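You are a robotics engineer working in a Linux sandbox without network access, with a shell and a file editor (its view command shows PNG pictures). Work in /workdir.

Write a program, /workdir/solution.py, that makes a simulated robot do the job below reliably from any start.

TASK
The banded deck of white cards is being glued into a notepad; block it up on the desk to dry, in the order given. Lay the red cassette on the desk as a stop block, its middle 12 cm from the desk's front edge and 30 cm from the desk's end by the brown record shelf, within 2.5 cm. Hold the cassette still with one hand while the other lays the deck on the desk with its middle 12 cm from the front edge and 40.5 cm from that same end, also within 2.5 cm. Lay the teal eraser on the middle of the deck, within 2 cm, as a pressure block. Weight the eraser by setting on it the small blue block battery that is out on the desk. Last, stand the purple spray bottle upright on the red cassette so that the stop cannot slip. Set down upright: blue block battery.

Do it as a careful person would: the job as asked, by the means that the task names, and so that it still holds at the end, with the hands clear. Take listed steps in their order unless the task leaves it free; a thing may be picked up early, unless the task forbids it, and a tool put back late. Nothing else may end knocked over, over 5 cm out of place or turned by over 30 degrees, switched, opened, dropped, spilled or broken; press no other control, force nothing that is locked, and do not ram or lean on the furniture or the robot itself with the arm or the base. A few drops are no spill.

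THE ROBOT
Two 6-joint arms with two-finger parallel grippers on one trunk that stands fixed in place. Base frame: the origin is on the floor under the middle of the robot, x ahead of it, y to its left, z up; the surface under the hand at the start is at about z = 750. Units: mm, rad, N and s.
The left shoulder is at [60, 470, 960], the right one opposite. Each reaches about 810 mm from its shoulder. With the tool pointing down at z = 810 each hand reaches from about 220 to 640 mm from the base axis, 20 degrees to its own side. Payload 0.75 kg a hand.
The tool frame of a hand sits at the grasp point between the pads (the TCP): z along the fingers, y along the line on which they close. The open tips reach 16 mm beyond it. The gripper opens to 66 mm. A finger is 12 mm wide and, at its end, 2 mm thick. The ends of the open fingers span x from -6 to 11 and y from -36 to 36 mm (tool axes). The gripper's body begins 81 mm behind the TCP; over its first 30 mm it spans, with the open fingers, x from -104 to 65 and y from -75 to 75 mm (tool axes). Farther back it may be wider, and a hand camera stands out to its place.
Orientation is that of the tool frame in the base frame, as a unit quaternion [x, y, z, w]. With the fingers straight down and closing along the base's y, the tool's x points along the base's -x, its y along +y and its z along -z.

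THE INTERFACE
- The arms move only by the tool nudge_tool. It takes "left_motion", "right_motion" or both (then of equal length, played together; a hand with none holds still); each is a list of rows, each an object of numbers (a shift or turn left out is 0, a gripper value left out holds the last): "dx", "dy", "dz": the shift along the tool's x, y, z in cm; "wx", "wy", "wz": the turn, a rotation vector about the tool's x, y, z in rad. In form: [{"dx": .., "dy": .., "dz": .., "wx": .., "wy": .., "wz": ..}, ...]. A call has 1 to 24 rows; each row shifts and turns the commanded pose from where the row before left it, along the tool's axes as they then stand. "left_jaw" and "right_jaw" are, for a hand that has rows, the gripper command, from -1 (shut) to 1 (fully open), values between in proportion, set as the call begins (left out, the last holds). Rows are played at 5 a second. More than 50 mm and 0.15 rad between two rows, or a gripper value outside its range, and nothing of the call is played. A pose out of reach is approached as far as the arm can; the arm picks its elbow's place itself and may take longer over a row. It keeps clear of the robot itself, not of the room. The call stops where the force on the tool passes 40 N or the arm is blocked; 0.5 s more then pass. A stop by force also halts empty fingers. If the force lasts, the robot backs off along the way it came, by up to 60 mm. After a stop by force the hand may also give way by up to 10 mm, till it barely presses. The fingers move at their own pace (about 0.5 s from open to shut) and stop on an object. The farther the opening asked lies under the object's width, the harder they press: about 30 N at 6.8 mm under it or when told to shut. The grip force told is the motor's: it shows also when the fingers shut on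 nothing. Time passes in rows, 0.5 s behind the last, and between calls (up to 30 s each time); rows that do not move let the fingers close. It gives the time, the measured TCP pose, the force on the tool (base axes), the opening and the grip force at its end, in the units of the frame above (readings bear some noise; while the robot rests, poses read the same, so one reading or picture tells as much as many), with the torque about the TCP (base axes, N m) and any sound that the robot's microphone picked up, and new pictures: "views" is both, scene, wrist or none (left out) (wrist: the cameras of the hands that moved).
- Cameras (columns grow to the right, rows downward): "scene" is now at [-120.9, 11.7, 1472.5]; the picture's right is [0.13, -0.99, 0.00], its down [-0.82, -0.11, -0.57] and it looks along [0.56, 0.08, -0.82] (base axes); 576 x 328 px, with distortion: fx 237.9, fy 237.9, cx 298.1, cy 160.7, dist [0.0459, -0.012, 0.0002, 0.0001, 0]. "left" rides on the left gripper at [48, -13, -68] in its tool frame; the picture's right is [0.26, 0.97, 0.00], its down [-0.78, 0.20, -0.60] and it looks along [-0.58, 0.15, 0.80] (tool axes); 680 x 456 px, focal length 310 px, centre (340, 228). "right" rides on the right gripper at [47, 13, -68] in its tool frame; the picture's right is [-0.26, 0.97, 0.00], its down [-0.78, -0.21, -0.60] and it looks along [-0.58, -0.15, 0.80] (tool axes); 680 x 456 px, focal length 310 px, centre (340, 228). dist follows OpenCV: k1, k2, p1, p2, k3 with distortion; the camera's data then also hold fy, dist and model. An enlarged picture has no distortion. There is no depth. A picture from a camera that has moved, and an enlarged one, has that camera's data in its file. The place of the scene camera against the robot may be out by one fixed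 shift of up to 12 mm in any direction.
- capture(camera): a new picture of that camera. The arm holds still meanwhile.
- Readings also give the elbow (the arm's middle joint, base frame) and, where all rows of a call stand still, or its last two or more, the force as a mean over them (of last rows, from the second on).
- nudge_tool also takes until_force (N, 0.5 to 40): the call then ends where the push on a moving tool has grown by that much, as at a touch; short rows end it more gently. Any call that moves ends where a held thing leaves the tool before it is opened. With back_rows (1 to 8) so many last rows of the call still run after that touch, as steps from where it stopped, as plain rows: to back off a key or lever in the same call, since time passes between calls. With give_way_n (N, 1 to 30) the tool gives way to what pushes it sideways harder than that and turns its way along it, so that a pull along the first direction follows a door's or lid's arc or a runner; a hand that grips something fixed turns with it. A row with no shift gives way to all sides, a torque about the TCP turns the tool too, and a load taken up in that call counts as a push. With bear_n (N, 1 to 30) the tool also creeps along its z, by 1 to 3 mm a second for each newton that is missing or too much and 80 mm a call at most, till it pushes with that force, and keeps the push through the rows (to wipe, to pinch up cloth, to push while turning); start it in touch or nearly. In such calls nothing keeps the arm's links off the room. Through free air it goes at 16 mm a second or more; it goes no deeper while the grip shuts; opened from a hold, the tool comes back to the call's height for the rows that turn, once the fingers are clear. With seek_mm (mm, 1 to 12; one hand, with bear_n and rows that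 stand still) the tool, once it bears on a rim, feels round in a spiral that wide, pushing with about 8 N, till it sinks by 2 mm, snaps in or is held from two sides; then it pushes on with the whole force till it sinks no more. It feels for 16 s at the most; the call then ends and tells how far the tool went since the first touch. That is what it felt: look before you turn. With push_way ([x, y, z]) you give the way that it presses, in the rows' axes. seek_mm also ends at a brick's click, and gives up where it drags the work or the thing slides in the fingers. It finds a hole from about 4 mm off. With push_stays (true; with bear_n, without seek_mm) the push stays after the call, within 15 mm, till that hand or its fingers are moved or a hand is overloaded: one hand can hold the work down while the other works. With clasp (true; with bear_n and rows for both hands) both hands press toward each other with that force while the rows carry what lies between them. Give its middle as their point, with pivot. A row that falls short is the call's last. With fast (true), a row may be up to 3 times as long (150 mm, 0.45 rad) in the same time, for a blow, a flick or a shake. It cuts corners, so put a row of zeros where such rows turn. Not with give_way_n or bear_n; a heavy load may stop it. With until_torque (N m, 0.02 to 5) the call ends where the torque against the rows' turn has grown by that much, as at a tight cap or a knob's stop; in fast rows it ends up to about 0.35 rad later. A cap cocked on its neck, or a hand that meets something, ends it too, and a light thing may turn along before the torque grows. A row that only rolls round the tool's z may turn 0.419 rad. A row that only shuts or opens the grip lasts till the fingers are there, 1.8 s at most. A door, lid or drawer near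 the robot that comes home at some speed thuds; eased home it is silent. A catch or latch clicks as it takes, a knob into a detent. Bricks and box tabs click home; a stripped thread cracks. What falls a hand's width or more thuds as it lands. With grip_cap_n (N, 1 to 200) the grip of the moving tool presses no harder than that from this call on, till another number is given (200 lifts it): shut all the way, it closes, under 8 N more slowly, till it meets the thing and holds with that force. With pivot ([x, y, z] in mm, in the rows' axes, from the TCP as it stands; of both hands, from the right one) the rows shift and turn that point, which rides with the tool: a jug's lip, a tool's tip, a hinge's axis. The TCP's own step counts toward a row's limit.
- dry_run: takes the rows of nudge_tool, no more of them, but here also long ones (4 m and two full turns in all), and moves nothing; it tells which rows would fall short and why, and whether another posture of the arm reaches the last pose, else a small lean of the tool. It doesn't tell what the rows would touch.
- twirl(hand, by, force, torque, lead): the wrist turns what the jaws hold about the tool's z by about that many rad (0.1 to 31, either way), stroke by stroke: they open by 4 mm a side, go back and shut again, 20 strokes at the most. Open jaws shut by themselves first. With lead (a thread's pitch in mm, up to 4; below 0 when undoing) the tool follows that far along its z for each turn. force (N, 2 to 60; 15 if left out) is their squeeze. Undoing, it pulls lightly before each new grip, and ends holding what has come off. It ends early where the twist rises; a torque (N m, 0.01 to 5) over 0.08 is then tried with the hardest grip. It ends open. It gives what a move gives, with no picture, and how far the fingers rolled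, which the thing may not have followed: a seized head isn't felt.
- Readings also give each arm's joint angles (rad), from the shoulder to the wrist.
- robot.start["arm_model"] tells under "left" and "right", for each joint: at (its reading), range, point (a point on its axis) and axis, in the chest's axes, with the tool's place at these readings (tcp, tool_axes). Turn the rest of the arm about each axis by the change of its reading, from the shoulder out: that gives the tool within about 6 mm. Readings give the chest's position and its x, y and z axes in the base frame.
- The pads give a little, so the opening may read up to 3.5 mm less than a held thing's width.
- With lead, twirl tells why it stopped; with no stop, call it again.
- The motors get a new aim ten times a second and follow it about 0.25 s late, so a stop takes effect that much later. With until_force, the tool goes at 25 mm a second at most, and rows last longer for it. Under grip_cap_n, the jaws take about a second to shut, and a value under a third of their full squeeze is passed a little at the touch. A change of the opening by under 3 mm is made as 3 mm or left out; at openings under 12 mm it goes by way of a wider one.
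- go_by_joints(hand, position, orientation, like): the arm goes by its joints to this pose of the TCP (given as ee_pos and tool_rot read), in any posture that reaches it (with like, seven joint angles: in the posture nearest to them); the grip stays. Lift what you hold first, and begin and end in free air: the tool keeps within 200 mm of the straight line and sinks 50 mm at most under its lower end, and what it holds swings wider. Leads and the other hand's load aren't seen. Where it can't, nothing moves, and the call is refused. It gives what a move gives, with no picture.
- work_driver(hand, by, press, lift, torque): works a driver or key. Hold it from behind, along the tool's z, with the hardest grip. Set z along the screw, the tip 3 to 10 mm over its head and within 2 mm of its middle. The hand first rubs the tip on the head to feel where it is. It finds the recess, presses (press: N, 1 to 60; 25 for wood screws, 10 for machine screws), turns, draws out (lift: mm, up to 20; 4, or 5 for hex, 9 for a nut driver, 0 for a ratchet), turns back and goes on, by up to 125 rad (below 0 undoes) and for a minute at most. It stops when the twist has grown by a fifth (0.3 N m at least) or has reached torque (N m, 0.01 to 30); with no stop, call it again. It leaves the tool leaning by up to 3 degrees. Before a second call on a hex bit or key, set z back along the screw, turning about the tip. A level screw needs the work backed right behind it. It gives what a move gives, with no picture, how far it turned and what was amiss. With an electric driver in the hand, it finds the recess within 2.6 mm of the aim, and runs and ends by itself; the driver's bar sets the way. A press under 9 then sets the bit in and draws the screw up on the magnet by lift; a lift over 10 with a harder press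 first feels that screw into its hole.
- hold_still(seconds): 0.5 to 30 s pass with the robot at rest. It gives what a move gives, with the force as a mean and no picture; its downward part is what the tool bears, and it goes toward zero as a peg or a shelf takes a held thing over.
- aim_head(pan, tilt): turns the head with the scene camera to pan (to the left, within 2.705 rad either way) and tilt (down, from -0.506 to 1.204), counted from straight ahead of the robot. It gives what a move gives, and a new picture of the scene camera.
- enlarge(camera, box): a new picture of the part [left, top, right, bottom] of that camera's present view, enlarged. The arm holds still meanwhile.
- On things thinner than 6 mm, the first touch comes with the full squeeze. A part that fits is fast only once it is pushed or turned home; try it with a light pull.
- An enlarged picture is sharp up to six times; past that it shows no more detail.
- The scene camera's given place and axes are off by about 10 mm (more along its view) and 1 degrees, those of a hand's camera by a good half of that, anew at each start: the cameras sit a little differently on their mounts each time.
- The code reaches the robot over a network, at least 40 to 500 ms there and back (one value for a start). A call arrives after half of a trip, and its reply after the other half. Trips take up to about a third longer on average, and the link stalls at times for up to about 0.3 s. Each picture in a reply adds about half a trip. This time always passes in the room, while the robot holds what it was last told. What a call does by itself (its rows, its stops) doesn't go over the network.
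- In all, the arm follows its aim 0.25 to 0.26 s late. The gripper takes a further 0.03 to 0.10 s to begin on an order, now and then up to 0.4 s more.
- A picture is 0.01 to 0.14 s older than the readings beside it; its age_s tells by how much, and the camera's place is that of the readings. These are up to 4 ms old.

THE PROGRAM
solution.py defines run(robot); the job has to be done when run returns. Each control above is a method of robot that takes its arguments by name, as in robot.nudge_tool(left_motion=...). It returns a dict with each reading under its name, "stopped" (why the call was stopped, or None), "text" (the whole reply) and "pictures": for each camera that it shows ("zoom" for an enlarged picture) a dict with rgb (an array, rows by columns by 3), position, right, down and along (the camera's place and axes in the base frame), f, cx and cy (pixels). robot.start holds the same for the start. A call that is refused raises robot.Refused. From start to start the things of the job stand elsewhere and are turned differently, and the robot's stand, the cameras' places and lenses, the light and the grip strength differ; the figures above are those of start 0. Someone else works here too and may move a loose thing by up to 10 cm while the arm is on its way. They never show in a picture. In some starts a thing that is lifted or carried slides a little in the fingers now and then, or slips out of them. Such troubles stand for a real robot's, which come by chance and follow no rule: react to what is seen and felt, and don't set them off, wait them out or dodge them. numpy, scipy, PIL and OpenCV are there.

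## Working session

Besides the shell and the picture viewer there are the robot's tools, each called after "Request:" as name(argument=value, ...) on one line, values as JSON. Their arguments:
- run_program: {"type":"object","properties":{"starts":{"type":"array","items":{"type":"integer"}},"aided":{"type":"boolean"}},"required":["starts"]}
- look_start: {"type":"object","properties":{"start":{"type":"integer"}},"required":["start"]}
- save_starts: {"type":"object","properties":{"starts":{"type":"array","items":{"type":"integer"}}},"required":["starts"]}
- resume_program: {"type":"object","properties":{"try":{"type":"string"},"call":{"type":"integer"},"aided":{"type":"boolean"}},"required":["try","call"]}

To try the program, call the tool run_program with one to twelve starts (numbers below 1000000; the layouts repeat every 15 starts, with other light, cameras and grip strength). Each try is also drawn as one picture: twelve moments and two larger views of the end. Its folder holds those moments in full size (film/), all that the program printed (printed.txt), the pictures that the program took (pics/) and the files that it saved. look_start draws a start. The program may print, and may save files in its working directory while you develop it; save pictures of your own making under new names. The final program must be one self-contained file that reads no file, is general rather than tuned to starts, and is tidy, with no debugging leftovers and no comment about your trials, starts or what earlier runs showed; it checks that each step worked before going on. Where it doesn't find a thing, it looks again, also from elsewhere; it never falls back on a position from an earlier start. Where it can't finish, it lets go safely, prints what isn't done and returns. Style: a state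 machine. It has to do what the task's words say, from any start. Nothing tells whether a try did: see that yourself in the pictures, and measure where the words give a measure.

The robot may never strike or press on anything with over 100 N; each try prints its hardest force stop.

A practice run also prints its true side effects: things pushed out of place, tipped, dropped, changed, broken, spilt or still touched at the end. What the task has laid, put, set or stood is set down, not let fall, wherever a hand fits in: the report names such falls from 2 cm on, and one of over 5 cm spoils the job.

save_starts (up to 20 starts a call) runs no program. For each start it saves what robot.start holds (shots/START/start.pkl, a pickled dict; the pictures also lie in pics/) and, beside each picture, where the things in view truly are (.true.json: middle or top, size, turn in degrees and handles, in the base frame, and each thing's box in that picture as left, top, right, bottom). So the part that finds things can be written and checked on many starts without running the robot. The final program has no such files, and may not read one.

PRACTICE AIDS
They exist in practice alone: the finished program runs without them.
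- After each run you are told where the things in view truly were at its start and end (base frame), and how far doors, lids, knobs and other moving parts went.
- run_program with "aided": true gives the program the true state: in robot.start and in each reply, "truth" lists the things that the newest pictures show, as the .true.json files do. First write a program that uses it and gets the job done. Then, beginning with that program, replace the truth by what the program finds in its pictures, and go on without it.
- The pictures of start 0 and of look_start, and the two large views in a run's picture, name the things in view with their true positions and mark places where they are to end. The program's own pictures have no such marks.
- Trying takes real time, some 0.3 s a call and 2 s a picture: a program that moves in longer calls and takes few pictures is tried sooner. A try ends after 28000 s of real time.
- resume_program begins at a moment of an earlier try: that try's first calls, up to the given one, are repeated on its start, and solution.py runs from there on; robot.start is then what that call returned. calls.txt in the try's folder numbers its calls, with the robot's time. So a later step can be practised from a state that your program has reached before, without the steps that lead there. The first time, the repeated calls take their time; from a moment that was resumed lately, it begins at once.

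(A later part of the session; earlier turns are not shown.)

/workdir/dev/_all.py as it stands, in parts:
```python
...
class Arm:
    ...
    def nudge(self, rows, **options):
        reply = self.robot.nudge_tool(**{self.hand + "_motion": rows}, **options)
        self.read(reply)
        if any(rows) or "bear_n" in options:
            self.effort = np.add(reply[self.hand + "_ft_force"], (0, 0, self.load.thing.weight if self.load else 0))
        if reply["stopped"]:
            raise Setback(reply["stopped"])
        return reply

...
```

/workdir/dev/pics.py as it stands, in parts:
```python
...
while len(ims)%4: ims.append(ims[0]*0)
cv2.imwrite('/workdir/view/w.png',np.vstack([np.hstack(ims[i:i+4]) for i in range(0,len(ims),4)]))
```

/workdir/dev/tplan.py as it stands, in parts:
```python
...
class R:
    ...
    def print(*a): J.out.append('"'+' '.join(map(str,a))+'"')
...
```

Request:
run_program(starts=[124,125,126,127,128,129,130,131,132,133,134,135])

```text
start 124: the program ran to its end; ended at 495 s after 223 calls; force stops 0; side effects: none; picture: runs/024_start124/film.png
truly, at the start (base frame, mm): cassette middle [325.0, 247.0, 755.0], turned -90.0 degrees; desk front top [395.0, -650.0, 750.0], turned -90.0 degrees; banded card deck middle [342.0, -97.0, 755.0], turned -90.0 degrees; eraser middle [493.0, -217.0, 756.0], turned -90.0 degrees; block battery middle [466.0, 40.0, 774.0], turned -124.0 degrees; desk cleaner bottle middle [440.0, 277.0, 862.0], turned 17.0 degrees; desk cleaner bottle trigger middle [411.0, 269.0, 930.0], turned to -0.0 degrees (shut 0.0, open 20.0); card reader middle [635.0, -50.0, 763.0], turned -90.0 degrees; memory card middle [606.0, 41.0, 751.0], turned -80.0 degrees; usb dock middle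 [650.0, -170.0, 764.0], turned -90.0 degrees; usb stick middle [605.0, -284.0, 754.0], turned -20.0 degrees; memory card middle [616.0, 88.0, 751.0], turned -105.0 degrees; reader cord middle [683.0, -117.0, 754.0]; usb stick middle [647.0, -270.0, 754.0], turned -12.0 degrees
truly, at the end (base frame, mm): cassette middle [368.0, 97.0, 755.0], turned -89.0 degrees; desk front top [395.0, -650.0, 750.0], turned -90.0 degrees; banded card deck middle [367.0, -13.0, 755.0], turned -90.0 degrees; eraser middle [367.0, -9.0, 767.0], turned -89.0 degrees; block battery middle [367.0, -12.0, 797.0], turned -91.0 degrees; desk cleaner bottle middle [369.0, 87.0, 872.0], turned 92.0 degrees; desk cleaner bottle trigger middle [370.0, 56.0, 940.0], turned to -0.0 degrees (shut 0.0, open 20.0)
truly, parts that move: desk cleaner bottle trigger turns from 0 (shut) to 20 (open) degrees: -0 at the start, -0 to -0 on the way, -0 at the end; top drawer unit drawer slides from 0 (shut) to 455 (open) mm: 0 at the start, 0 to 0 on the way, 0 at the end; tape rewind key slides from 0 (shut) to 2 (open) mm: -0 at the start, -0 to -0 on the way, -0 at the end; tape play key slides from 0 (shut) to 2 (open) mm: -0 at the start, -0 to -0 on the way, -0 at the end; tape forward key slides from 0 (shut) to 2 (open) mm: -0 at the start, -0 to -0 on the way, -0 at the end; tape stop key slides from 0 (shut) to 2 (open) mm: -0 at the start, -0 to -0 on the way, -0 at the end; tape eject key slides from 0 (shut) to 2 (open) mm: -0 at the start, -0 to -0 on the way, -0 at the end; microphone switch turns from -10 (shut) to 10 (open) degrees: -10 at the start, -10 to -10 on the way, -10 at the end
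done

start 125: the program ran to its end; ended at 465 s after 230 calls; force stops 0; side effects: none; picture: runs/024_start125/film.png
truly, at the start (base frame, mm): cassette middle [324.0, 165.0, 755.0], turned -90.0 degrees; desk front top [395.0, -650.0, 750.0], turned -90.0 degrees; banded card deck middle [328.0, -118.0, 755.0], turned -90.0 degrees; eraser middle [462.0, -76.0, 756.0], turned -90.0 degrees; block battery middle [476.0, 31.0, 774.0], turned -73.0 degrees; desk cleaner bottle middle [442.0, 197.0, 862.0], turned -178.0 degrees; desk cleaner bottle trigger middle [472.0, 198.0, 930.0], turned to -0.0 degrees (shut 0.0, open 20.0); crumpled paper ball middle [601.0, 341.0, 770.0], turned -90.0 degrees; card reader middle [635.0, -50.0, 763.0], turned -90.0 degrees; memory card middle [606.0, 41.0, 751.0], turned -80.0 degrees; usb dock middle [650.0, -170.0, 764.0], turned -90.0 degrees; memory card middle [616.0, 88.0, 751.0], turned -105.0 degrees; usb stick middle [605.0, -284.0, 754.0], turned -20.0 degrees; mobile phone middle [670.0, 250.0, 754.0], turned -84.0 degrees; reader cord middle [683.0, -117.0, 754.0]
truly, at the end (base frame, mm): cassette middle [370.0, 100.0, 755.0], turned -89.0 degrees; desk front top [395.0, -650.0, 750.0], turned -90.0 degrees; banded card deck middle [365.0, -10.0, 755.0], turned -90.0 degrees; eraser middle [366.0, -3.0, 767.0], turned -89.0 degrees; block battery middle [368.0, 0.0, 797.0], turned -89.0 degrees; desk cleaner bottle middle [370.0, 104.0, 872.0], turned -89.0 degrees; desk cleaner bottle trigger middle [369.0, 135.0, 940.0], turned to -0.0 degrees (shut 0.0, open 20.0)
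truly, parts that move: desk cleaner bottle trigger turns from 0 (shut) to 20 (open) degrees: -0 at the start, -0 to -0 on the way, -0 at the end; tape rewind key slides from 0 (shut) to 2 (open) mm: -0 at the start, -0 to -0 on the way, -0 at the end; tape play key slides from 0 (shut) to 2 (open) mm: -0 at the start, -0 to -0 on the way, -0 at the end; tape forward key slides from 0 (shut) to 2 (open) mm: -0 at the start, -0 to -0 on the way, -0 at the end; pitch wheel turns from -40 (shut) to 40 (open) degrees: -0 at the start, -0 to -0 on the way, -0 at the end; top drawer unit drawer slides from 0 (shut) to 455 (open) mm: 0 at the start, 0 to 0 on the way, 0 at the end; tape stop key slides from 0 (shut) to 2 (open) mm: -0 at the start, -0 to -0 on the way, -0 at the end; modulation wheel turns from 0 (shut) to 80 (open) degrees: -0 at the start, -0 to -0 on the way, -0 at the end
done

start 126: the program ran to its end; ended at 477 s after 229 calls; force stops 0; side effects: none; picture: runs/024_start126/film.png
truly, at the start (base frame, mm): cassette middle [290.0, 119.0, 755.0], turned -90.0 degrees; desk front top [345.0, -750.0, 750.0], turned -90.0 degrees; banded card deck middle [278.0, -191.0, 755.0], turned -90.0 degrees; eraser middle [446.0, -252.0, 756.0], turned -90.0 degrees; block battery middle [419.0, 15.0, 774.0], turned 82.0 degrees; desk cleaner bottle middle [432.0, 195.0, 862.0], turned -64.0 degrees; desk cleaner bottle trigger middle [419.0, 222.0, 930.0], turned to -0.0 degrees (shut 0.0, open 20.0); card reader middle [585.0, -150.0, 763.0], turned -90.0 degrees; crumpled paper ball middle [551.0, 241.0, 770.0], turned -90.0 degrees; memory card middle [556.0, -59.0, 751.0], turned -80.0 degrees; usb dock middle [600.0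, -270.0, 764.0], turned -90.0 degrees; memory card middle [566.0, -12.0, 751.0], turned -105.0 degrees; reader cord middle [633.0, -217.0, 754.0]; usb stick middle [555.0, -384.0, 754.0], turned -20.0 degrees; mobile phone middle [620.0, 150.0, 754.0], turned -84.0 degrees; usb stick middle [597.0, -370.0, 754.0], turned -12.0 degrees
truly, at the end (base frame, mm): cassette middle [318.0, -1.0, 755.0], turned -91.0 degrees; desk front top [345.0, -750.0, 750.0], turned -90.0 degrees; banded card deck middle [317.0, -108.0, 755.0], turned -90.0 degrees; eraser middle [318.0, -105.0, 767.0], turned -90.0 degrees; block battery middle [319.0, -104.0, 797.0], turned 90.0 degrees; desk cleaner bottle middle [321.0, 6.0, 872.0], turned -91.0 degrees; desk cleaner bottle trigger middle [321.0, 37.0, 940.0], turned to -0.0 degrees (shut 0.0, open 20.0)
truly, parts that move: desk cleaner bottle trigger turns from 0 (shut) to 20 (open) degrees: -0 at the start, -0 to -0 on the way, -0 at the end; tape eject key slides from 0 (shut) to 2 (open) mm: -0 at the start, -0 to -0 on the way, -0 at the end; tape rewind key slides from 0 (shut) to 2 (open) mm: -0 at the start, -0 to -0 on the way, -0 at the end; tape play key slides from 0 (shut) to 2 (open) mm: -0 at the start, -0 to -0 on the way, -0 at the end; tape forward key slides from 0 (shut) to 2 (open) mm: -0 at the start, -0 to -0 on the way, -0 at the end; microphone switch turns from -10 (shut) to 10 (open) degrees: -10 at the start, -10 to -10 on the way, -10 at the end; tape stop key slides from 0 (shut) to 2 (open) mm: -0 at the start, -0 to -0 on the way, -0 at the end
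done

start 127: the program ran to its end; ended at 477 s after 232 calls; force stops 0; side effects: none; picture: runs/024_start127/film.png
truly, at the start (base frame, mm): cassette middle [430.0, 174.0, 755.0], turned -90.0 degrees; desk front top [445.0, -650.0, 750.0], turned -90.0 degrees; banded card deck middle [416.0, -123.0, 755.0], turned -90.0 degrees; eraser middle [526.0, -102.0, 756.0], turned -90.0 degrees; block battery middle [508.0, 101.0, 774.0], turned 66.0 degrees; desk cleaner bottle middle [565.0, 231.0, 862.0], turned -107.0 degrees; desk cleaner bottle trigger middle [573.0, 260.0, 930.0], turned to -0.0 degrees (shut 0.0, open 20.0); crumpled paper ball middle [651.0, 341.0, 770.0], turned -90.0 degrees; card reader middle [685.0, -50.0, 763.0], turned -90.0 degrees; memory card middle [656.0, 41.0, 751.0], turned -80.0 degrees; usb dock middle [700.0, -170.0, 764.0], turned -90.0 degrees; usb stick middle [655.0, -284.0, 754.0], turned -20.0 degrees
truly, at the end (base frame, mm): cassette middle [416.0, 98.0, 755.0], turned 91.0 degrees; desk front top [445.0, -650.0, 750.0], turned -90.0 degrees; banded card deck middle [416.0, -8.0, 755.0], turned -90.0 degrees; eraser middle [418.0, -4.0, 767.0], turned -90.0 degrees; block battery middle [416.0, -6.0, 797.0], turned -90.0 degrees; desk cleaner bottle middle [415.0, 107.0, 872.0], turned -90.0 degrees; desk cleaner bottle trigger middle [415.0, 137.0, 940.0], turned to -0.0 degrees (shut 0.0, open 20.0)
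truly, parts that move: desk cleaner bottle trigger turns from 0 (shut) to 20 (open) degrees: -0 at the start, -0 to -0 on the way, -0 at the end; top drawer unit drawer slides from 0 (shut) to 455 (open) mm: 0 at the start, 0 to 0 on the way, 0 at the end; tape play key slides from 0 (shut) to 2 (open) mm: -0 at the start, -0 to -0 on the way, -0 at the end; tape rewind key slides from 0 (shut) to 2 (open) mm: -0 at the start, -0 to -0 on the way, -0 at the end; tape forward key slides from 0 (shut) to 2 (open) mm: -0 at the start, -0 to -0 on the way, -0 at the end; pitch wheel turns from -40 (shut) to 40 (open) degrees: -0 at the start, -0 to -0 on the way, -0 at the end; octave down button slides from 0 (shut) to 2 (open) mm: -0 at the start, -0 to -0 on the way, -0 at the end; modulation wheel turns from 0 (shut) to 80 (open) degrees: -0 at the start, -0 to -0 on the way, -0 at the end
done

start 128: the program ran to its end; ended at 470 s after 228 calls; force stops 0; side effects: none; picture: runs/024_start128/film.png
truly, at the start (base frame, mm): cassette middle [336.0, 68.0, 755.0], turned -90.0 degrees; desk front top [395.0, -750.0, 750.0], turned -90.0 degrees; banded card deck middle [335.0, -252.0, 755.0], turned -90.0 degrees; eraser middle [488.0, -238.0, 756.0], turned -90.0 degrees; block battery middle [514.0, -61.0, 774.0], turned -64.0 degrees; desk cleaner bottle middle [461.0, 168.0, 862.0], turned -1.0 degrees; desk cleaner bottle trigger middle [430.0, 168.0, 930.0], turned to -0.0 degrees (shut 0.0, open 20.0); memory card middle [616.0, -12.0, 751.0], turned -105.0 degrees; crumpled paper ball middle [601.0, 241.0, 770.0], turned -90.0 degrees; memory card middle [606.0, -59.0, 751.0], turned -80.0 degrees; mobile phone middle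 [670.0, 150.0, 754.0], turned -84.0 degrees; card reader middle [635.0, -150.0, 763.0], turned -90.0 degrees; cassette middle [720.0, 20.0, 755.0], turned -82.0 degrees; usb dock middle [650.0, -270.0, 764.0], turned -90.0 degrees
truly, at the end (base frame, mm): cassette middle [364.0, -1.0, 755.0], turned -90.0 degrees; desk front top [395.0, -750.0, 750.0], turned -90.0 degrees; banded card deck middle [365.0, -106.0, 755.0], turned -90.0 degrees; eraser middle [366.0, -102.0, 767.0], turned -90.0 degrees; block battery middle [365.0, -102.0, 797.0], turned -90.0 degrees; desk cleaner bottle middle [364.0, 6.0, 872.0], turned -90.0 degrees; desk cleaner bottle trigger middle [364.0, 36.0, 940.0], turned to -0.0 degrees (shut 0.0, open 20.0)
truly, parts that move: desk cleaner bottle trigger turns from 0 (shut) to 20 (open) degrees: -0 at the start, -0 to -0 on the way, -0 at the end; tape rewind key slides from 0 (shut) to 2 (open) mm: -0 at the start, -0 to -0 on the way, -0 at the end; tape play key slides from 0 (shut) to 2 (open) mm: -0 at the start, -0 to -0 on the way, -0 at the end; top drawer unit drawer slides from 0 (shut) to 455 (open) mm: 0 at the start, 0 to 0 on the way, 0 at the end; tape eject key slides from 0 (shut) to 2 (open) mm: -0 at the start, -0 to -0 on the way, -0 at the end; microphone switch turns from -10 (shut) to 10 (open) degrees: -10 at the start, -10 to -10 on the way, -10 at the end; tape forward key slides from 0 (shut) to 2 (open) mm: -0 at the start, -0 to -0 on the way, -0 at the end
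done

start 129: the program ran to its end; ended at 544 s after 264 calls; force stops 0; side effects: none; picture: runs/024_start129/film.png
truly, at the start (base frame, mm): cassette middle [306.0, 110.0, 755.0], turned -90.0 degrees; desk front top [395.0, -750.0, 750.0], turned -90.0 degrees; banded card deck middle [313.0, -232.0, 755.0], turned -90.0 degrees; eraser middle [409.0, -281.0, 756.0], turned -90.0 degrees; block battery middle [476.0, -57.0, 774.0], turned -39.0 degrees; desk cleaner bottle middle [474.0, 188.0, 862.0], turned 132.0 degrees; desk cleaner bottle trigger middle [494.0, 165.0, 930.0], turned to -0.0 degrees (shut 0.0, open 20.0); card reader middle [635.0, -150.0, 763.0], turned -90.0 degrees; memory card middle [606.0, -59.0, 751.0], turned -80.0 degrees; memory card middle [616.0, -12.0, 751.0], turned -105.0 degrees; usb dock middle [650.0, -270.0, 764.0], turned -90.0 degrees; reader cord middle [683.0, -217.0, 754.0]; crumpled paper ball middle [601.0, 241.0, 770.0], turned -90.0 degrees; usb stick middle [605.0, -384.0, 754.0], turned -20.0 degrees; usb stick middle [647.0, -370.0, 754.0], turned -12.0 degrees; mobile phone middle [670.0, 150.0, 754.0], turned -84.0 degrees
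truly, at the end (base frame, mm): cassette middle [368.0, -5.0, 755.0], turned -89.0 degrees; desk front top [395.0, -750.0, 750.0], turned -90.0 degrees; banded card deck middle [366.0, -110.0, 755.0], turned -90.0 degrees; eraser middle [367.0, -107.0, 767.0], turned -89.0 degrees; block battery middle [367.0, -106.0, 797.0], turned -88.0 degrees; desk cleaner bottle middle [369.0, -16.0, 872.0], turned 91.0 degrees; desk cleaner bottle trigger middle [369.0, -47.0, 940.0], turned to -0.0 degrees (shut 0.0, open 20.0)
truly, parts that move: desk cleaner bottle trigger turns from 0 (shut) to 20 (open) degrees: -0 at the start, -0 to -0 on the way, -0 at the end; tape rewind key slides from 0 (shut) to 2 (open) mm: -0 at the start, -0 to -0 on the way, -0 at the end; top drawer unit drawer slides from 0 (shut) to 455 (open) mm: 0 at the start, 0 to 0 on the way, 0 at the end; tape forward key slides from 0 (shut) to 2 (open) mm: -0 at the start, -0 to -0 on the way, -0 at the end; tape play key slides from 0 (shut) to 2 (open) mm: -0 at the start, -0 to -0 on the way, -0 at the end; tape stop key slides from 0 (shut) to 2 (open) mm: -0 at the start, -0 to -0 on the way, -0 at the end; microphone switch turns from -10 (shut) to 10 (open) degrees: -10 at the start, -10 to -10 on the way, -10 at the end; pitch wheel turns from -40 (shut) to 40 (open) degrees: -0 at the start, -0 to -0 on the way, -0 at the end
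CARRY: stopped in row 1 (left hand): the held thing left the tool; the commanded pose is now the measured one
done

start 130: the program ran to its end; ended at 536 s after 256 calls; force stops 0; side effects: none; picture: runs/024_start130/film.png
truly, at the start (base frame, mm): cassette middle [387.0, 148.0, 755.0], turned -90.0 degrees; desk front top [445.0, -700.0, 750.0], turned -90.0 degrees; banded card deck middle [387.0, -202.0, 755.0], turned -90.0 degrees; eraser middle [530.0, -150.0, 756.0], turned -90.0 degrees; block battery middle [507.0, 4.0, 774.0], turned -130.0 degrees; desk cleaner bottle middle [501.0, 189.0, 862.0], turned -42.0 degrees; desk cleaner bottle trigger middle [478.0, 209.0, 930.0], turned to -0.0 degrees (shut 0.0, open 20.0); crumpled paper ball middle [651.0, 291.0, 770.0], turned -90.0 degrees; memory card middle [666.0, 38.0, 751.0], turned -105.0 degrees; mobile phone middle [720.0, 200.0, 754.0], turned -84.0 degrees; memory card middle [656.0, -9.0, 751.0], turned -80.0 degrees
truly, at the end (base frame, mm): cassette middle [414.0, 47.0, 755.0], turned 90.0 degrees; desk front top [445.0, -700.0, 750.0], turned -90.0 degrees; banded card deck middle [411.0, -58.0, 755.0], turned -90.0 degrees; eraser middle [411.0, -58.0, 767.0], turned -89.0 degrees; block battery middle [410.0, -58.0, 797.0], turned -90.0 degrees; desk cleaner bottle middle [415.0, 54.0, 872.0], turned -89.0 degrees; desk cleaner bottle trigger middle [414.0, 85.0, 940.0], turned to -0.0 degrees (shut 0.0, open 20.0)
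truly, parts that move: desk cleaner bottle trigger turns from 0 (shut) to 20 (open) degrees: -0 at the start, -0 to -0 on the way, -0 at the end; tape play key slides from 0 (shut) to 2 (open) mm: -0 at the start, -0 to -0 on the way, -0 at the end; top drawer unit drawer slides from 0 (shut) to 455 (open) mm: 0 at the start, 0 to 0 on the way, 0 at the end; tape rewind key slides from 0 (shut) to 2 (open) mm: -0 at the start, -0 to -0 on the way, -0 at the end; tape forward key slides from 0 (shut) to 2 (open) mm: -0 at the start, -0 to -0 on the way, -0 at the end; tape eject key slides from 0 (shut) to 2 (open) mm: -0 at the start, -0 to -0 on the way, -0 at the end
CARRY: stopped in row 6 (left hand): the held thing left the tool; the commanded pose is now the measured one
done

start 131: the program ran to its end; ended at 647 s after 271 calls; force stops 0; side effects: none; picture: runs/024_start131/film.png
truly, at the start (base frame, mm): cassette middle [344.0, 79.0, 755.0], turned -90.0 degrees; banded card deck middle [354.0, -230.0, 755.0], turned -90.0 degrees; eraser middle [499.0, -215.0, 756.0], turned -90.0 degrees; block battery middle [499.0, 13.0, 774.0], turned -74.0 degrees; desk cleaner bottle middle [513.0, 219.0, 862.0], turned 180.0 degrees; desk cleaner bottle trigger middle [543.0, 219.0, 930.0], turned to -0.0 degrees (shut 0.0, open 20.0); card reader middle [635.0, -150.0, 763.0], turned -90.0 degrees; usb dock middle [650.0, -270.0, 764.0], turned -90.0 degrees; memory card middle [606.0, -59.0, 751.0], turned -80.0 degrees; usb stick middle [605.0, -384.0, 754.0], turned -20.0 degrees; reader cord middle [683.0, -217.0, 754.0]; memory card middle [616.0, -12.0, 751.0], turned -105.0 degrees; usb stick middle [647.0, -370.0,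 754.0], turned -12.0 degrees
truly, at the end (base frame, mm): cassette middle [366.0, -1.0, 755.0], turned -88.0 degrees; desk front top [395.0, -750.0, 750.0], turned -90.0 degrees; banded card deck middle [367.0, -106.0, 755.0], turned -89.0 degrees; eraser middle [369.0, -106.0, 767.0], turned -89.0 degrees; block battery middle [371.0, -109.0, 797.0], turned -89.0 degrees; desk cleaner bottle middle [365.0, -8.0, 872.0], turned 91.0 degrees; desk cleaner bottle trigger middle [366.0, -39.0, 940.0], turned to -0.0 degrees (shut 0.0, open 20.0)
truly, parts that move: desk cleaner bottle trigger turns from 0 (shut) to 20 (open) degrees: -0 at the start, -0 to -0 on the way, -0 at the end; top drawer unit drawer slides from 0 (shut) to 455 (open) mm: 0 at the start, 0 to 0 on the way, 0 at the end; tape rewind key slides from 0 (shut) to 2 (open) mm: -0 at the start, -0 to -0 on the way, -0 at the end; microphone switch turns from -10 (shut) to 10 (open) degrees: -10 at the start, -10 to -10 on the way, -10 at the end; tape stop key slides from 0 (shut) to 2 (open) mm: -0 at the start, -0 to -0 on the way, -0 at the end; tape eject key slides from 0 (shut) to 2 (open) mm: -0 at the start, -0 to -0 on the way, -0 at the end; tape forward key slides from 0 (shut) to 2 (open) mm: -0 at the start, -0 to -0 on the way, -0 at the end
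CARRY: stopped in row 7 (right hand): the held thing left the tool; the commanded pose is now the measured one
done

start 132: the program ran to its end; ended at 648 s after 333 calls; force stops 0; side effects: none; picture: runs/024_start132/film.png
truly, at the start (base frame, mm): cassette middle [325.0, 110.0, 755.0], turned -90.0 degrees; desk front top [395.0, -700.0, 750.0], turned -90.0 degrees; banded card deck middle [324.0, -136.0, 755.0], turned -90.0 degrees; eraser middle [411.0, -154.0, 756.0], turned -90.0 degrees; block battery middle [498.0, 12.0, 774.0], turned 37.0 degrees; desk cleaner bottle middle [495.0, 96.0, 862.0], turned 66.0 degrees; desk cleaner bottle trigger middle [482.0, 68.0, 930.0], turned to -0.0 degrees (shut 0.0, open 20.0); crumpled paper ball middle [601.0, 291.0, 770.0], turned -90.0 degrees; memory card middle [616.0, 38.0, 751.0], turned -105.0 degrees; memory card middle [606.0, -9.0, 751.0], turned -80.0 degrees; mobile phone middle [670.0, 200.0, 754.0], turned -84.0 degrees; card reader middle [635.0, -100.0, 763.0], turned -90.0 degrees; cassette middle [720.0, 70.0, 755.0], turned -82.0 degrees; usb dock middle [650.0, -220.0, 764.0], turned -90.0 degrees; reader cord middle [683.0, -167.0, 754.0]; usb stick middle [605.0, -334.0, 754.0], turned -20.0 degrees
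truly, at the end (base frame, mm): cassette middle [370.0, 50.0, 755.0], turned -90.0 degrees; desk front top [395.0, -700.0, 750.0], turned -90.0 degrees; banded card deck middle [364.0, -55.0, 755.0], turned -91.0 degrees; eraser middle [364.0, -52.0, 767.0], turned -90.0 degrees; block battery middle [364.0, -51.0, 797.0], turned 90.0 degrees; desk cleaner bottle middle [368.0, 42.0, 872.0], turned 91.0 degrees
truly, parts that move: desk cleaner bottle trigger turns from 0 (shut) to 20 (open) degrees: -0 at the start, -0 to -0 on the way, -0 at the end; top drawer unit drawer slides from 0 (shut) to 455 (open) mm: 0 at the start, 0 to 0 on the way, 0 at the end; tape rewind key slides from 0 (shut) to 2 (open) mm: -0 at the start, -0 to -0 on the way, -0 at the end; tape forward key slides from 0 (shut) to 2 (open) mm: -0 at the start, -0 to -0 on the way, -0 at the end; pitch wheel turns from -40 (shut) to 40 (open) degrees: -0 at the start, -0 to -0 on the way, -0 at the end; microphone switch turns from -10 (shut) to 10 (open) degrees: -10 at the start, -10 to -10 on the way, -10 at the end; tape eject key slides from 0 (shut) to 2 (open) mm: -0 at the start, -0 to -0 on the way, -0 at the end; tape stop key slides from 0 (shut) to 2 (open) mm: -0 at the start, -0 to -0 on the way, -0 at the end
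done

start 133: the program ran to its end; ended at 507 s after 222 calls; force stops 0; side effects: none; picture: runs/024_start133/film.png
truly, at the start (base frame, mm): cassette middle [277.0, 150.0, 755.0], turned -90.0 degrees; desk front top [345.0, -700.0, 750.0], turned -90.0 degrees; banded card deck middle [258.0, -129.0, 755.0], turned -90.0 degrees; eraser middle [418.0, -121.0, 756.0], turned -90.0 degrees; block battery middle [395.0, 64.0, 774.0], turned 44.0 degrees; desk cleaner bottle middle [423.0, 246.0, 862.0], turned -175.0 degrees; crumpled paper ball middle [551.0, 291.0, 770.0], turned -90.0 degrees; memory card middle [556.0, -9.0, 751.0], turned -80.0 degrees; card reader middle [585.0, -100.0, 763.0], turned -90.0 degrees; memory card middle [566.0, 38.0, 751.0], turned -105.0 degrees; mobile phone middle [620.0, 200.0, 754.0], turned -84.0 degrees; usb dock middle [600.0, -220.0, 764.0], turned -90.0 degrees; reader cord middle [633.0, -167.0, 754.0]; usb stick middle [555.0, -334.0, 754.0], turned -20.0 degrees; cassette middle [670.0, 70.0, 755.0], turned -82.0 degrees; usb stick middle [597.0, -320.0, 754.0], turned -12.0 degrees
truly, at the end (base frame, mm): cassette middle [318.0, 49.0, 755.0], turned -90.0 degrees; desk front top [345.0, -700.0, 750.0], turned -90.0 degrees; banded card deck middle [317.0, -60.0, 755.0], turned -91.0 degrees; eraser middle [317.0, -57.0, 767.0], turned -90.0 degrees; block battery middle [318.0, -58.0, 797.0], turned 90.0 degrees; desk cleaner bottle middle [318.0, 55.0, 872.0], turned -90.0 degrees; desk cleaner bottle trigger middle [318.0, 85.0, 940.0], turned to -0.0 degrees (shut 0.0, open 20.0); pitch wheel middle [555.0, -565.0, 790.0], turned to -0.0 degrees (shut -40.0, open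 40.0); modulation wheel middle [555.0, -595.0, 790.0], turned to -0.0 degrees (shut 0.0, open 80.0)
truly, parts that move: pitch wheel turns from -40 (shut) to 40 (open) degrees: -0 at the start, -0 to -0 on the way, -0 at the end; volume slider slides from 0 (shut) to 44 (open) mm: 22 at the start, 22 to 22 on the way, 22 at the end; modulation wheel turns from 0 (shut) to 80 (open) degrees: -0 at the start, -0 to -0 on the way, -0 at the end; desk cleaner bottle trigger turns from 0 (shut) to 20 (open) degrees: -0 at the start, -0 to -0 on the way, -0 at the end; tape rewind key slides from 0 (shut) to 2 (open) mm: -0 at the start, -0 to -0 on the way, -0 at the end; tape play key slides from 0 (shut) to 2 (open) mm: -0 at the start, -0 to -0 on the way, -0 at the end; tape forward key slides from 0 (shut) to 2 (open) mm: -0 at the start, -0 to -0 on the way, -0 at the end; microphone switch turns from -10 (shut) to 10 (open) degrees: -10 at the start, -10 to -10 on the way, -10 at the end
done

start 134: the program ran to its end; ended at 503 s after 232 calls; force stops 0; side effects: none; picture: runs/024_start134/film.png
truly, at the start (base frame, mm): cassette middle [283.0, 110.0, 755.0], turned -90.0 degrees; desk front top [345.0, -700.0, 750.0], turned -90.0 degrees; banded card deck middle [286.0, -175.0, 755.0], turned -90.0 degrees; eraser middle [422.0, -107.0, 756.0], turned -90.0 degrees; block battery middle [449.0, 19.0, 774.0], turned 114.0 degrees; desk cleaner bottle middle [476.0, 174.0, 862.0], turned 94.0 degrees; desk cleaner bottle trigger middle [477.0, 144.0, 930.0], turned to -0.0 degrees (shut 0.0, open 20.0); card reader middle [585.0, -100.0, 763.0], turned -90.0 degrees; memory card middle [556.0, -9.0, 751.0], turned -80.0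 degrees; crumpled paper ball middle [551.0, 291.0, 770.0], turned -90.0 degrees; usb dock middle [600.0, -220.0, 764.0], turned -90.0 degrees; memory card middle [566.0, 38.0, 751.0], turned -105.0 degrees; reader cord middle [633.0, -167.0, 754.0]; usb stick middle [555.0, -334.0, 754.0], turned -20.0 degrees; mobile phone middle [620.0, 200.0, 754.0], turned -84.0 degrees; usb stick middle [597.0, -320.0, 754.0], turned -12.0 degrees
truly, at the end (base frame, mm): cassette middle [320.0, 46.0, 755.0], turned -90.0 degrees; desk front top [345.0, -700.0, 750.0], turned -90.0 degrees; banded card deck middle [320.0, -58.0, 755.0], turned -90.0 degrees; eraser middle [321.0, -54.0, 767.0], turned -89.0 degrees; block battery middle [323.0, -56.0, 797.0], turned 91.0 degrees; desk cleaner bottle middle [322.0, 34.0, 872.0], turned 90.0 degrees; pitch wheel middle [555.0, -565.0, 790.0], turned to -0.0 degrees (shut -40.0, open 40.0); modulation wheel middle [555.0, -595.0, 790.0], turned to -0.0 degrees (shut 0.0, open 80.0)
truly, parts that move: desk cleaner bottle trigger turns from 0 (shut) to 20 (open) degrees: -0 at the start, -0 to -0 on the way, -0 at the end; pitch wheel turns from -40 (shut) to 40 (open) degrees: -0 at the start, -0 to -0 on the way, -0 at the end; volume slider slides from 0 (shut) to 44 (open) mm: 22 at the start, 22 to 22 on the way, 22 at the end; modulation wheel turns from 0 (shut) to 80 (open) degrees: -0 at the start, -0 to -0 on the way, -0 at the end; tape rewind key slides from 0 (shut) to 2 (open) mm: -0 at the start, -0 to -0 on the way, -0 at the end; tape play key slides from 0 (shut) to 2 (open) mm: -0 at the start, -0 to -0 on the way, -0 at the end; tape stop key slides from 0 (shut) to 2 (open) mm: -0 at the start, -0 to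 -0 on the way, -0 at the end; tape forward key slides from 0 (shut) to 2 (open) mm: -0 at the start, -0 to -0 on the way, -0 at the end
done

start 135: the program ran to its end; ended at 446 s after 217 calls; force stops 0; side effects: none; picture: runs/024_start135/film.png
truly, at the start (base frame, mm): cassette middle [261.0, 133.0, 755.0], turned -90.0 degrees; desk front top [345.0, -700.0, 750.0], turned -90.0 degrees; banded card deck middle [268.0, -119.0, 755.0], turned -90.0 degrees; eraser middle [336.0, -198.0, 756.0], turned -90.0 degrees; block battery middle [476.0, -23.0, 774.0], turned 59.0 degrees; desk cleaner bottle middle [369.0, 183.0, 862.0], turned 48.0 degrees; desk cleaner bottle trigger middle [349.0, 160.0, 930.0], turned to -0.0 degrees (shut 0.0, open 20.0); card reader middle [585.0, -100.0, 763.0], turned -90.0 degrees; crumpled paper ball middle [551.0, 291.0, 770.0], turned -90.0 degrees; usb dock middle [600.0, -220.0, 764.0], turned -90.0 degrees; memory card middle [556.0, -9.0, 751.0], turned -80.0 degrees; memory card middle [566.0, 38.0, 751.0], turned -105.0 degrees; usb stick middle [555.0, -334.0, 754.0], turned -20.0 degrees; reader cord middle [633.0, -167.0, 754.0]; mobile phone middle [620.0, 200.0, 754.0], turned -84.0 degrees; usb stick middle [597.0, -320.0, 754.0], turned -12.0 degrees
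truly, at the end (base frame, mm): cassette middle [322.0, 47.0, 755.0], turned -89.0 degrees; desk front top [345.0, -700.0, 750.0], turned -90.0 degrees; banded card deck middle [320.0, -63.0, 755.0], turned -89.0 degrees; eraser middle [322.0, -59.0, 767.0], turned -89.0 degrees; block battery middle [322.0, -60.0, 797.0], turned 90.0 degrees; desk cleaner bottle middle [323.0, 35.0, 872.0], turned 92.0 degrees; pitch wheel middle [555.0, -565.0, 790.0], turned to -0.0 degrees (shut -40.0, open 40.0); modulation wheel middle [555.0, -595.0, 790.0], turned to -0.0 degrees (shut 0.0, open 80.0)
truly, parts that move: desk cleaner bottle trigger turns from 0 (shut) to 20 (open) degrees: -0 at the start, -0 to -0 on the way, -0 at the end; pitch wheel turns from -40 (shut) to 40 (open) degrees: -0 at the start, -0 to -0 on the way, -0 at the end; modulation wheel turns from 0 (shut) to 80 (open) degrees: -0 at the start, -0 to -0 on the way, -0 at the end; tape rewind key slides from 0 (shut) to 2 (open) mm: -0 at the start, -0 to -0 on the way, -0 at the end; tape play key slides from 0 (shut) to 2 (open) mm: -0 at the start, -0 to -0 on the way, -0 at the end; tape forward key slides from 0 (shut) to 2 (open) mm: -0 at the start, -0 to -0 on the way, -0 at the end; tape stop key slides from 0 (shut) to 2 (open) mm: -0 at the start, -0 to -0 on the way, -0 at the end; microphone switch turns from -10 (shut) to 10 (open) degrees: -10 at the start, -10 to -10 on the way, -10 at the end
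done
```

```bash
cd /workdir && python3 - <<'EOF'
import numpy as np
# start: desk top x,y ; cassette ; deck ; eraser ; battery ; bottle(x,y,yaw)
R={124:(395,-650,368,97,367,-13,367,-9,367,-12,369,87,92),125:(395,-650,370,100,365,-10,366,-3,368,0,370,104,-89),
126:(345,-750,318,-1,317,-108,318,-105,319,-104,321,6,-91),127:(445,-650,416,98,416,-8,418,-4,416,-6,415,107,-90),
128:(395,-750,364,-1,365,-106,366,-102,365,-102,364,6,-90),129:(395,-750,368,-5,366,-110,367,-107,367,-106,369,-16,91),
130:(445,-700,414,47,411,-58,411,-58,410,-58,415,54,-89),131:(395,-750,366,-1,367,-106,369,-106,371,-109,365,-8,91),
132:(395,-700,370,50,364,-55,364,-52,364,-51,368,42,91),133:(345,-700,318,49,317,-60,317,-57,318,-58,318,55,-90),
134:(345,-700,320,46,320,-58,321,-54,323,-56,322,34,90),135:(345,-700,322,47,320,-63,322,-59,322,-60,323,35,92)}
for s,r in R.items():
    f,e=r[0]-150,r[1]+1050; c,d,er,b,bo=np.reshape(r[2:12],(5,2)); y=np.radians(r[12]); n=np.linalg.norm
    print(s,'cassette %.0f deck %.0f eraser %.0f battery %.0f bottle %.0f'%(n(c-(f+120,e-300)),n(d-(f+120,e-405)),n(er-d),n(b-er),n(bo+9.5*np.array([np.cos(y),np.sin(y)])-c)))
EOF
ls runs/024_start132 runs/024_start132/film; grep -n "jaw" runs/024_start132/calls.txt | grep -- "-1" | cut -c1-140 | head -20
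```

```text
124 cassette 4 deck 8 eraser 4 battery 3 bottle 1
125 cassette 5 deck 5 eraser 7 battery 4 bottle 6
126 cassette 3 deck 4 eraser 3 battery 1 bottle 4
127 cassette 2 deck 3 eraser 4 battery 3 bottle 1
128 cassette 1 deck 1 eraser 4 battery 1 bottle 2
129 cassette 6 deck 5 eraser 3 battery 1 bottle 2
130 cassette 3 deck 5 eraser 0 battery 1 bottle 3
131 cassette 1 deck 2 eraser 2 battery 4 bottle 3
132 cassette 5 deck 1 eraser 3 battery 1 bottle 3
133 cassette 3 deck 5 eraser 3 battery 1 bottle 4
134 cassette 6 deck 6 eraser 4 battery 3 bottle 3
135 cassette 8 deck 9 eraser 4 battery 1 bottle 3
runs/024_start132:
calls.txt
film
film.png
pics
printed.txt
solution.py

runs/024_start132/film:
00_0s.png
01_22s.png
02_48s.png
03_90s.png
04_113s.png
05_148s.png
06_197s.png
07_244s.png
08_308s.png
09_428s.png
10_533s.png
11_648s.png
```

View /workdir/runs/024_start132/film.png

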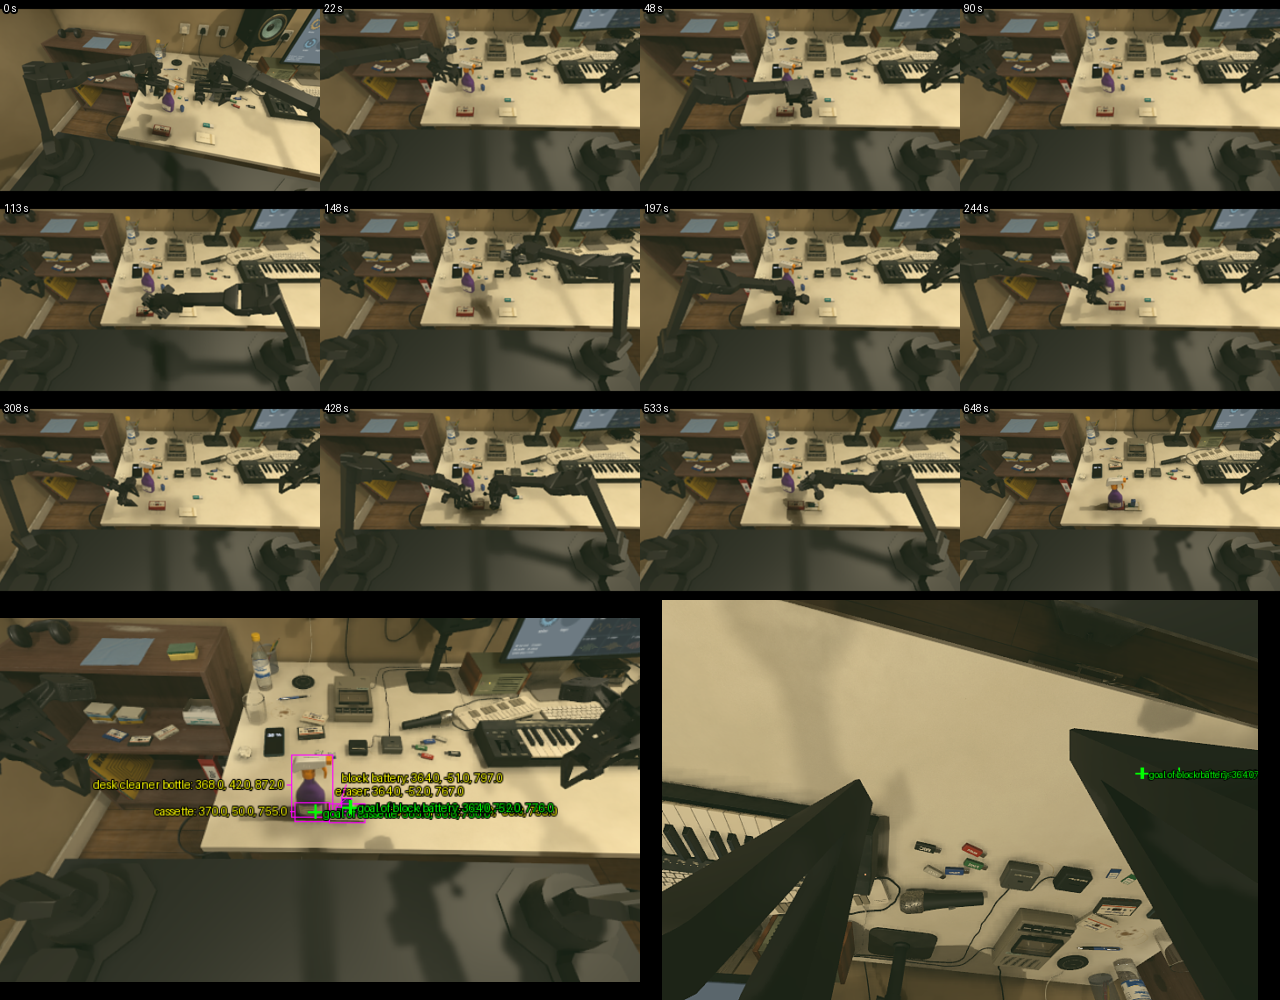

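```bash
cd /workdir && sed -n '78,205p' runs/024_start132/calls.txt | cut -c1-105 | awk '{printf "%s | ", $0; if (NR%2==0) print ""}' | sed 's/nudge_tool//g; s/_motion//g; s/  */ /g' | cut -c1-200; ls runs/024_start132/pics | grep png | tr '\n' ' ' | cut -c1-1800
```

```text
78 214.0 s | 79 215.2 s | 
80 217.4 s | 81 218.6 s | 
82 219.6 s | 83 221.8 s | 
84 222.8 s | 85 224.2 s | 
86 228.0 s | 87 228.1 s enlarge | 
88 229.2 s | 89 231.5 s | 
90 232.5 s | 91 234.0 s | 
92 235.8 s | 93 237.4 s | 
94 239.6 s | 95 243.1 s | 
96 244.5 s | 97 250.9 s | 
98 251.7 s | 99 252.9 s | 
100 258.3 s | 101 259.5 s | 
102 259.6 s enlarge | 103 260.7 s | 
104 262.9 s | 105 263.9 s | 
106 265.4 s | 107 267.2 s | 
108 269.0 s | 109 270.4 s | 
110 272.4 s | 111 273.4 s | 
112 275.4 s | 113 276.4 s | 
114 278.1 s | 115 279.5 s | 
116 280.9 s | 117 282.3 s | 
118 284.1 s | 119 284.9 s | 
120 286.2 s | 121 288.6 s | 
122 290.0 s | 123 291.0 s | 
124 293.3 s | 125 294.2 s | 
126 299.8 s | 127 301.0 s | 
128 302.2 s | 129 307.6 s | 
130 307.7 s enlarge | 131 308.8 s | 
132 311.1 s | 133 312.0 s | 
134 314.3 s | 135 315.3 s | 
136 321.0 s | 137 322.2 s | 
138 327.6 s | 139 328.8 s | 
140 328.9 s enlarge | 141 330.0 s | 
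142 332.2 s | 143 333.2 s | 
144 336.1 s | 145 337.5 s | 
146 339.1 s | 147 340.5 s | 
148 342.1 s | 149 344.9 s | 
150 346.3 s | 151 348.1 s | 
152 349.1 s | 153 350.5 s | 
154 351.5 s | 155 353.4 s | 
156 354.4 s | 157 356.0 s | 
158 357.4 s | 159 358.8 s | 
160 360.6 s | 161 361.4 s | 
162 362.6 s | 163 364.9 s | 
164 366.1 s | 165 367.1 s | 
166 369.4 s | 167 370.4 s | 
168 376.0 s | 169 377.2 s | 
170 378.4 s | 171 383.8 s | 
172 385.0 s | 173 385.1 s enlarge | 
174 386.1 s | 175 388.4 s | 
176 389.4 s | 177 390.9 s | 
178 392.7 s | 179 394.3 s | 
180 396.5 s | 181 397.9 s | 
182 403.3 s | 183 404.5 s | 
184 404.6 s enlarge | 185 405.6 s | 
186 407.9 s | 187 408.9 s | 
188 411.8 s | 189 413.4 s | 
190 414.8 s | 191 417.6 s | 
192 419.2 s | 193 421.2 s | 
194 422.2 s | 195 424.9 s | 
196 425.8 s | 197 427.5 s | 
198 429.1 s | 199 430.9 s | 
200 431.7 s | 201 432.9 s | 
202 435.3 s | 203 436.5 s | 
204 437.5 s | 205 439.7 s | 
000_left.png 000_right.png 000_scene.png 007_scene.png 008_zoom.png 011_left.png 014_left.png 018_left.png 021_left.png 025_left.png 028_left.png 032_left.png 038_left.png 040_left.png 047_right.png 049_right.png 054_right.png 056_right.png 059_right.png 064_right.png 066_right.png 070_right.png 073_right.png 077_zoom.png 081_zoom.png 082_left.png 084_left.png 095_left.png 097_left.png 109_left.png 111_left.png 114_zoom.png 115_left.png 118_left.png 122_left.png 132_zoom.png 133_right.png 135_right.png 142_right.png 144_right.png 155_right.png 157_right.png 163_zoom.png 164_left.png 166_left.png 168_left.png 174_zoom.png 175_right.png 177_right.png 187_right.png 189_right.png 191_right.png 201_right.png 203_right.png 210_zoom.png 211_left.png 213_left.png 217_left.png 221_zoom.png 222_right.png 225_right.png 232_right.png 234_right.png 243_right.png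 245_right.png 253_zoom.png 254_right.png 256_right.png 264_right.png 267_right.png 268_zoom.png 270_right.png 271_zoom.png 281_right.png 283_right.png 289_zoom.png 290_right.png 293_zoom.png 294_right.png 296_right.png 305_right.png 307_right.png 313_right.png 316_right.png 324_right.png 326_right.png 332_zoom.png 333_left.png 335_zoom.png 341_left.png 342_zoom.png 344_left.png 345_zoom.png 347_left.png 348_zoom.png 349_zoom.png 351_left.png 352_zoom.png 353_zoom.png 355_left.png 356_zoom.png 357_zoom.png 359_left.png 360_zoom.png 361_zoom.png 363_left.png 365_zoom.png 366_zoom.png 374_zoom.png 376_left.png 379_zoom.png 
```

```bash
cd /workdir && rm -f view/w.png && python3 - <<'EOF'
import cv2,numpy as np
ims=[]
for n in ('077_zoom','114_zoom','132_zoom','163_zoom','174_zoom','210_zoom','221_zoom','253_zoom','268_zoom'):
    im=cv2.imread(f'runs/024_start132/pics/{n}.png'); h,w=im.shape[:2]
    im=cv2.resize(im[int(.2*h):,int(.15*w):int(.85*w)],(440,286)); cv2.putText(im,n,(5,20),0,0.6,(0,255,0),2); ims.append(im)
cv2.imwrite('view/w.png',np.vstack([np.hstack(ims[i:i+3]) for i in (0,3,6)]))
EOF
```

```text
(no output)
```

View /workdir/view/w.png

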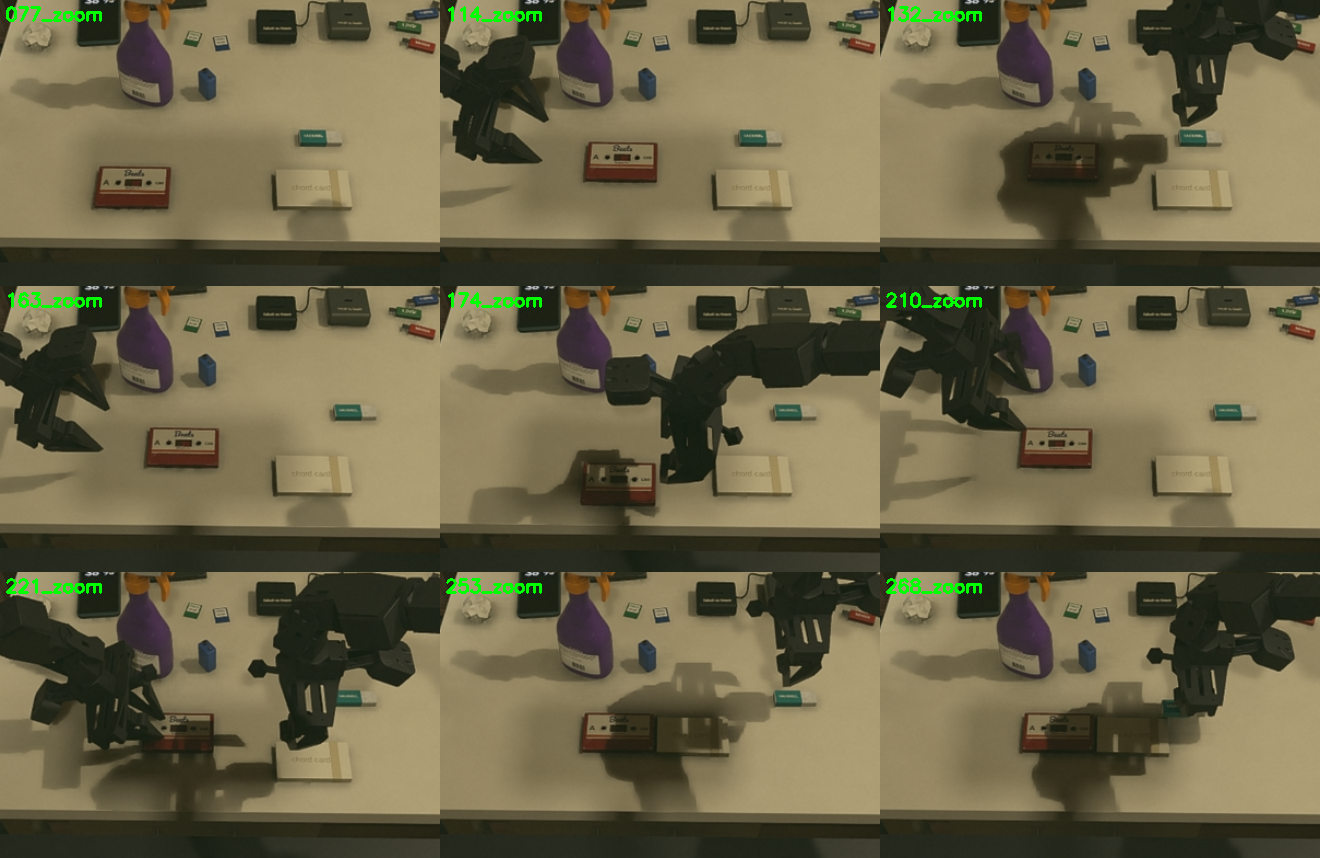

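```bash
cd /workdir && rm -f view/w.png && python3 - <<'EOF'
import cv2,numpy as np,glob,os
rows=[]
for s in (129,130,131):
    fs=sorted(glob.glob(f'runs/024_start{s}/pics/*_zoom.png'))[2:8]; ims=[]
    for f in fs:
        im=cv2.imread(f); h,w=im.shape[:2]
        im=cv2.resize(im[int(.2*h):,int(.12*w):int(.88*w)],(250,170)); cv2.putText(im,f'{s} '+os.path.basename(f)[:3],(5,15),0,0.5,(0,255,0),1); ims.append(im)
    rows.append(np.hstack(ims))
cv2.imwrite('view/w.png',np.vstack(rows))
EOF
cmp solution.py runs/024_start129/solution.py && echo same
```

```text
same
```

View /workdir/view/w.png

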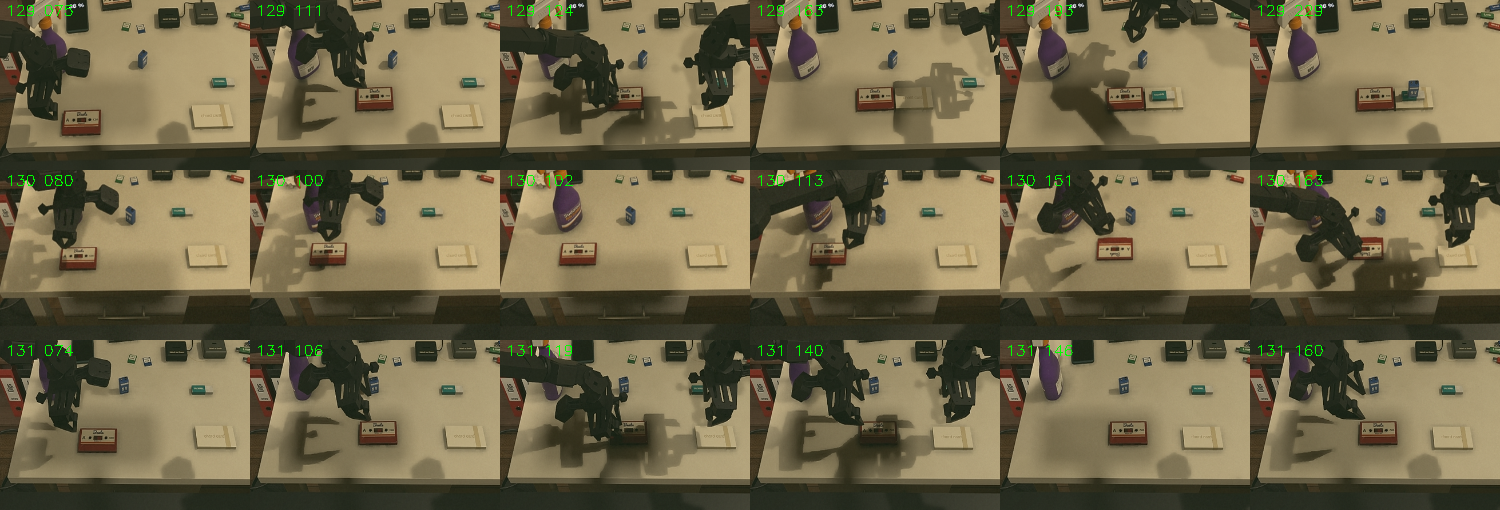

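```bash
cd /workdir && rm -f view/w.png && python3 - <<'EOF'
import cv2,numpy as np,glob,os
fs=sorted(glob.glob('runs/024_start129/pics/*_zoom.png'))[7:]; print(len(fs)); fs=[fs[i] for i in np.linspace(0,len(fs)-1,12).round().astype(int)]; ims=[]
for f in fs:
    im=cv2.imread(f); h,w=im.shape[:2]
    im=cv2.resize(im[:,:int(.8*w)],(300,214)); cv2.putText(im,os.path.basename(f)[:3],(5,15),0,0.5,(0,255,0),1); ims.append(im)
cv2.imwrite('view/w.png',np.vstack([np.hstack(ims[i:i+4]) for i in (0,4,8)]))
EOF
```

```text
18
```

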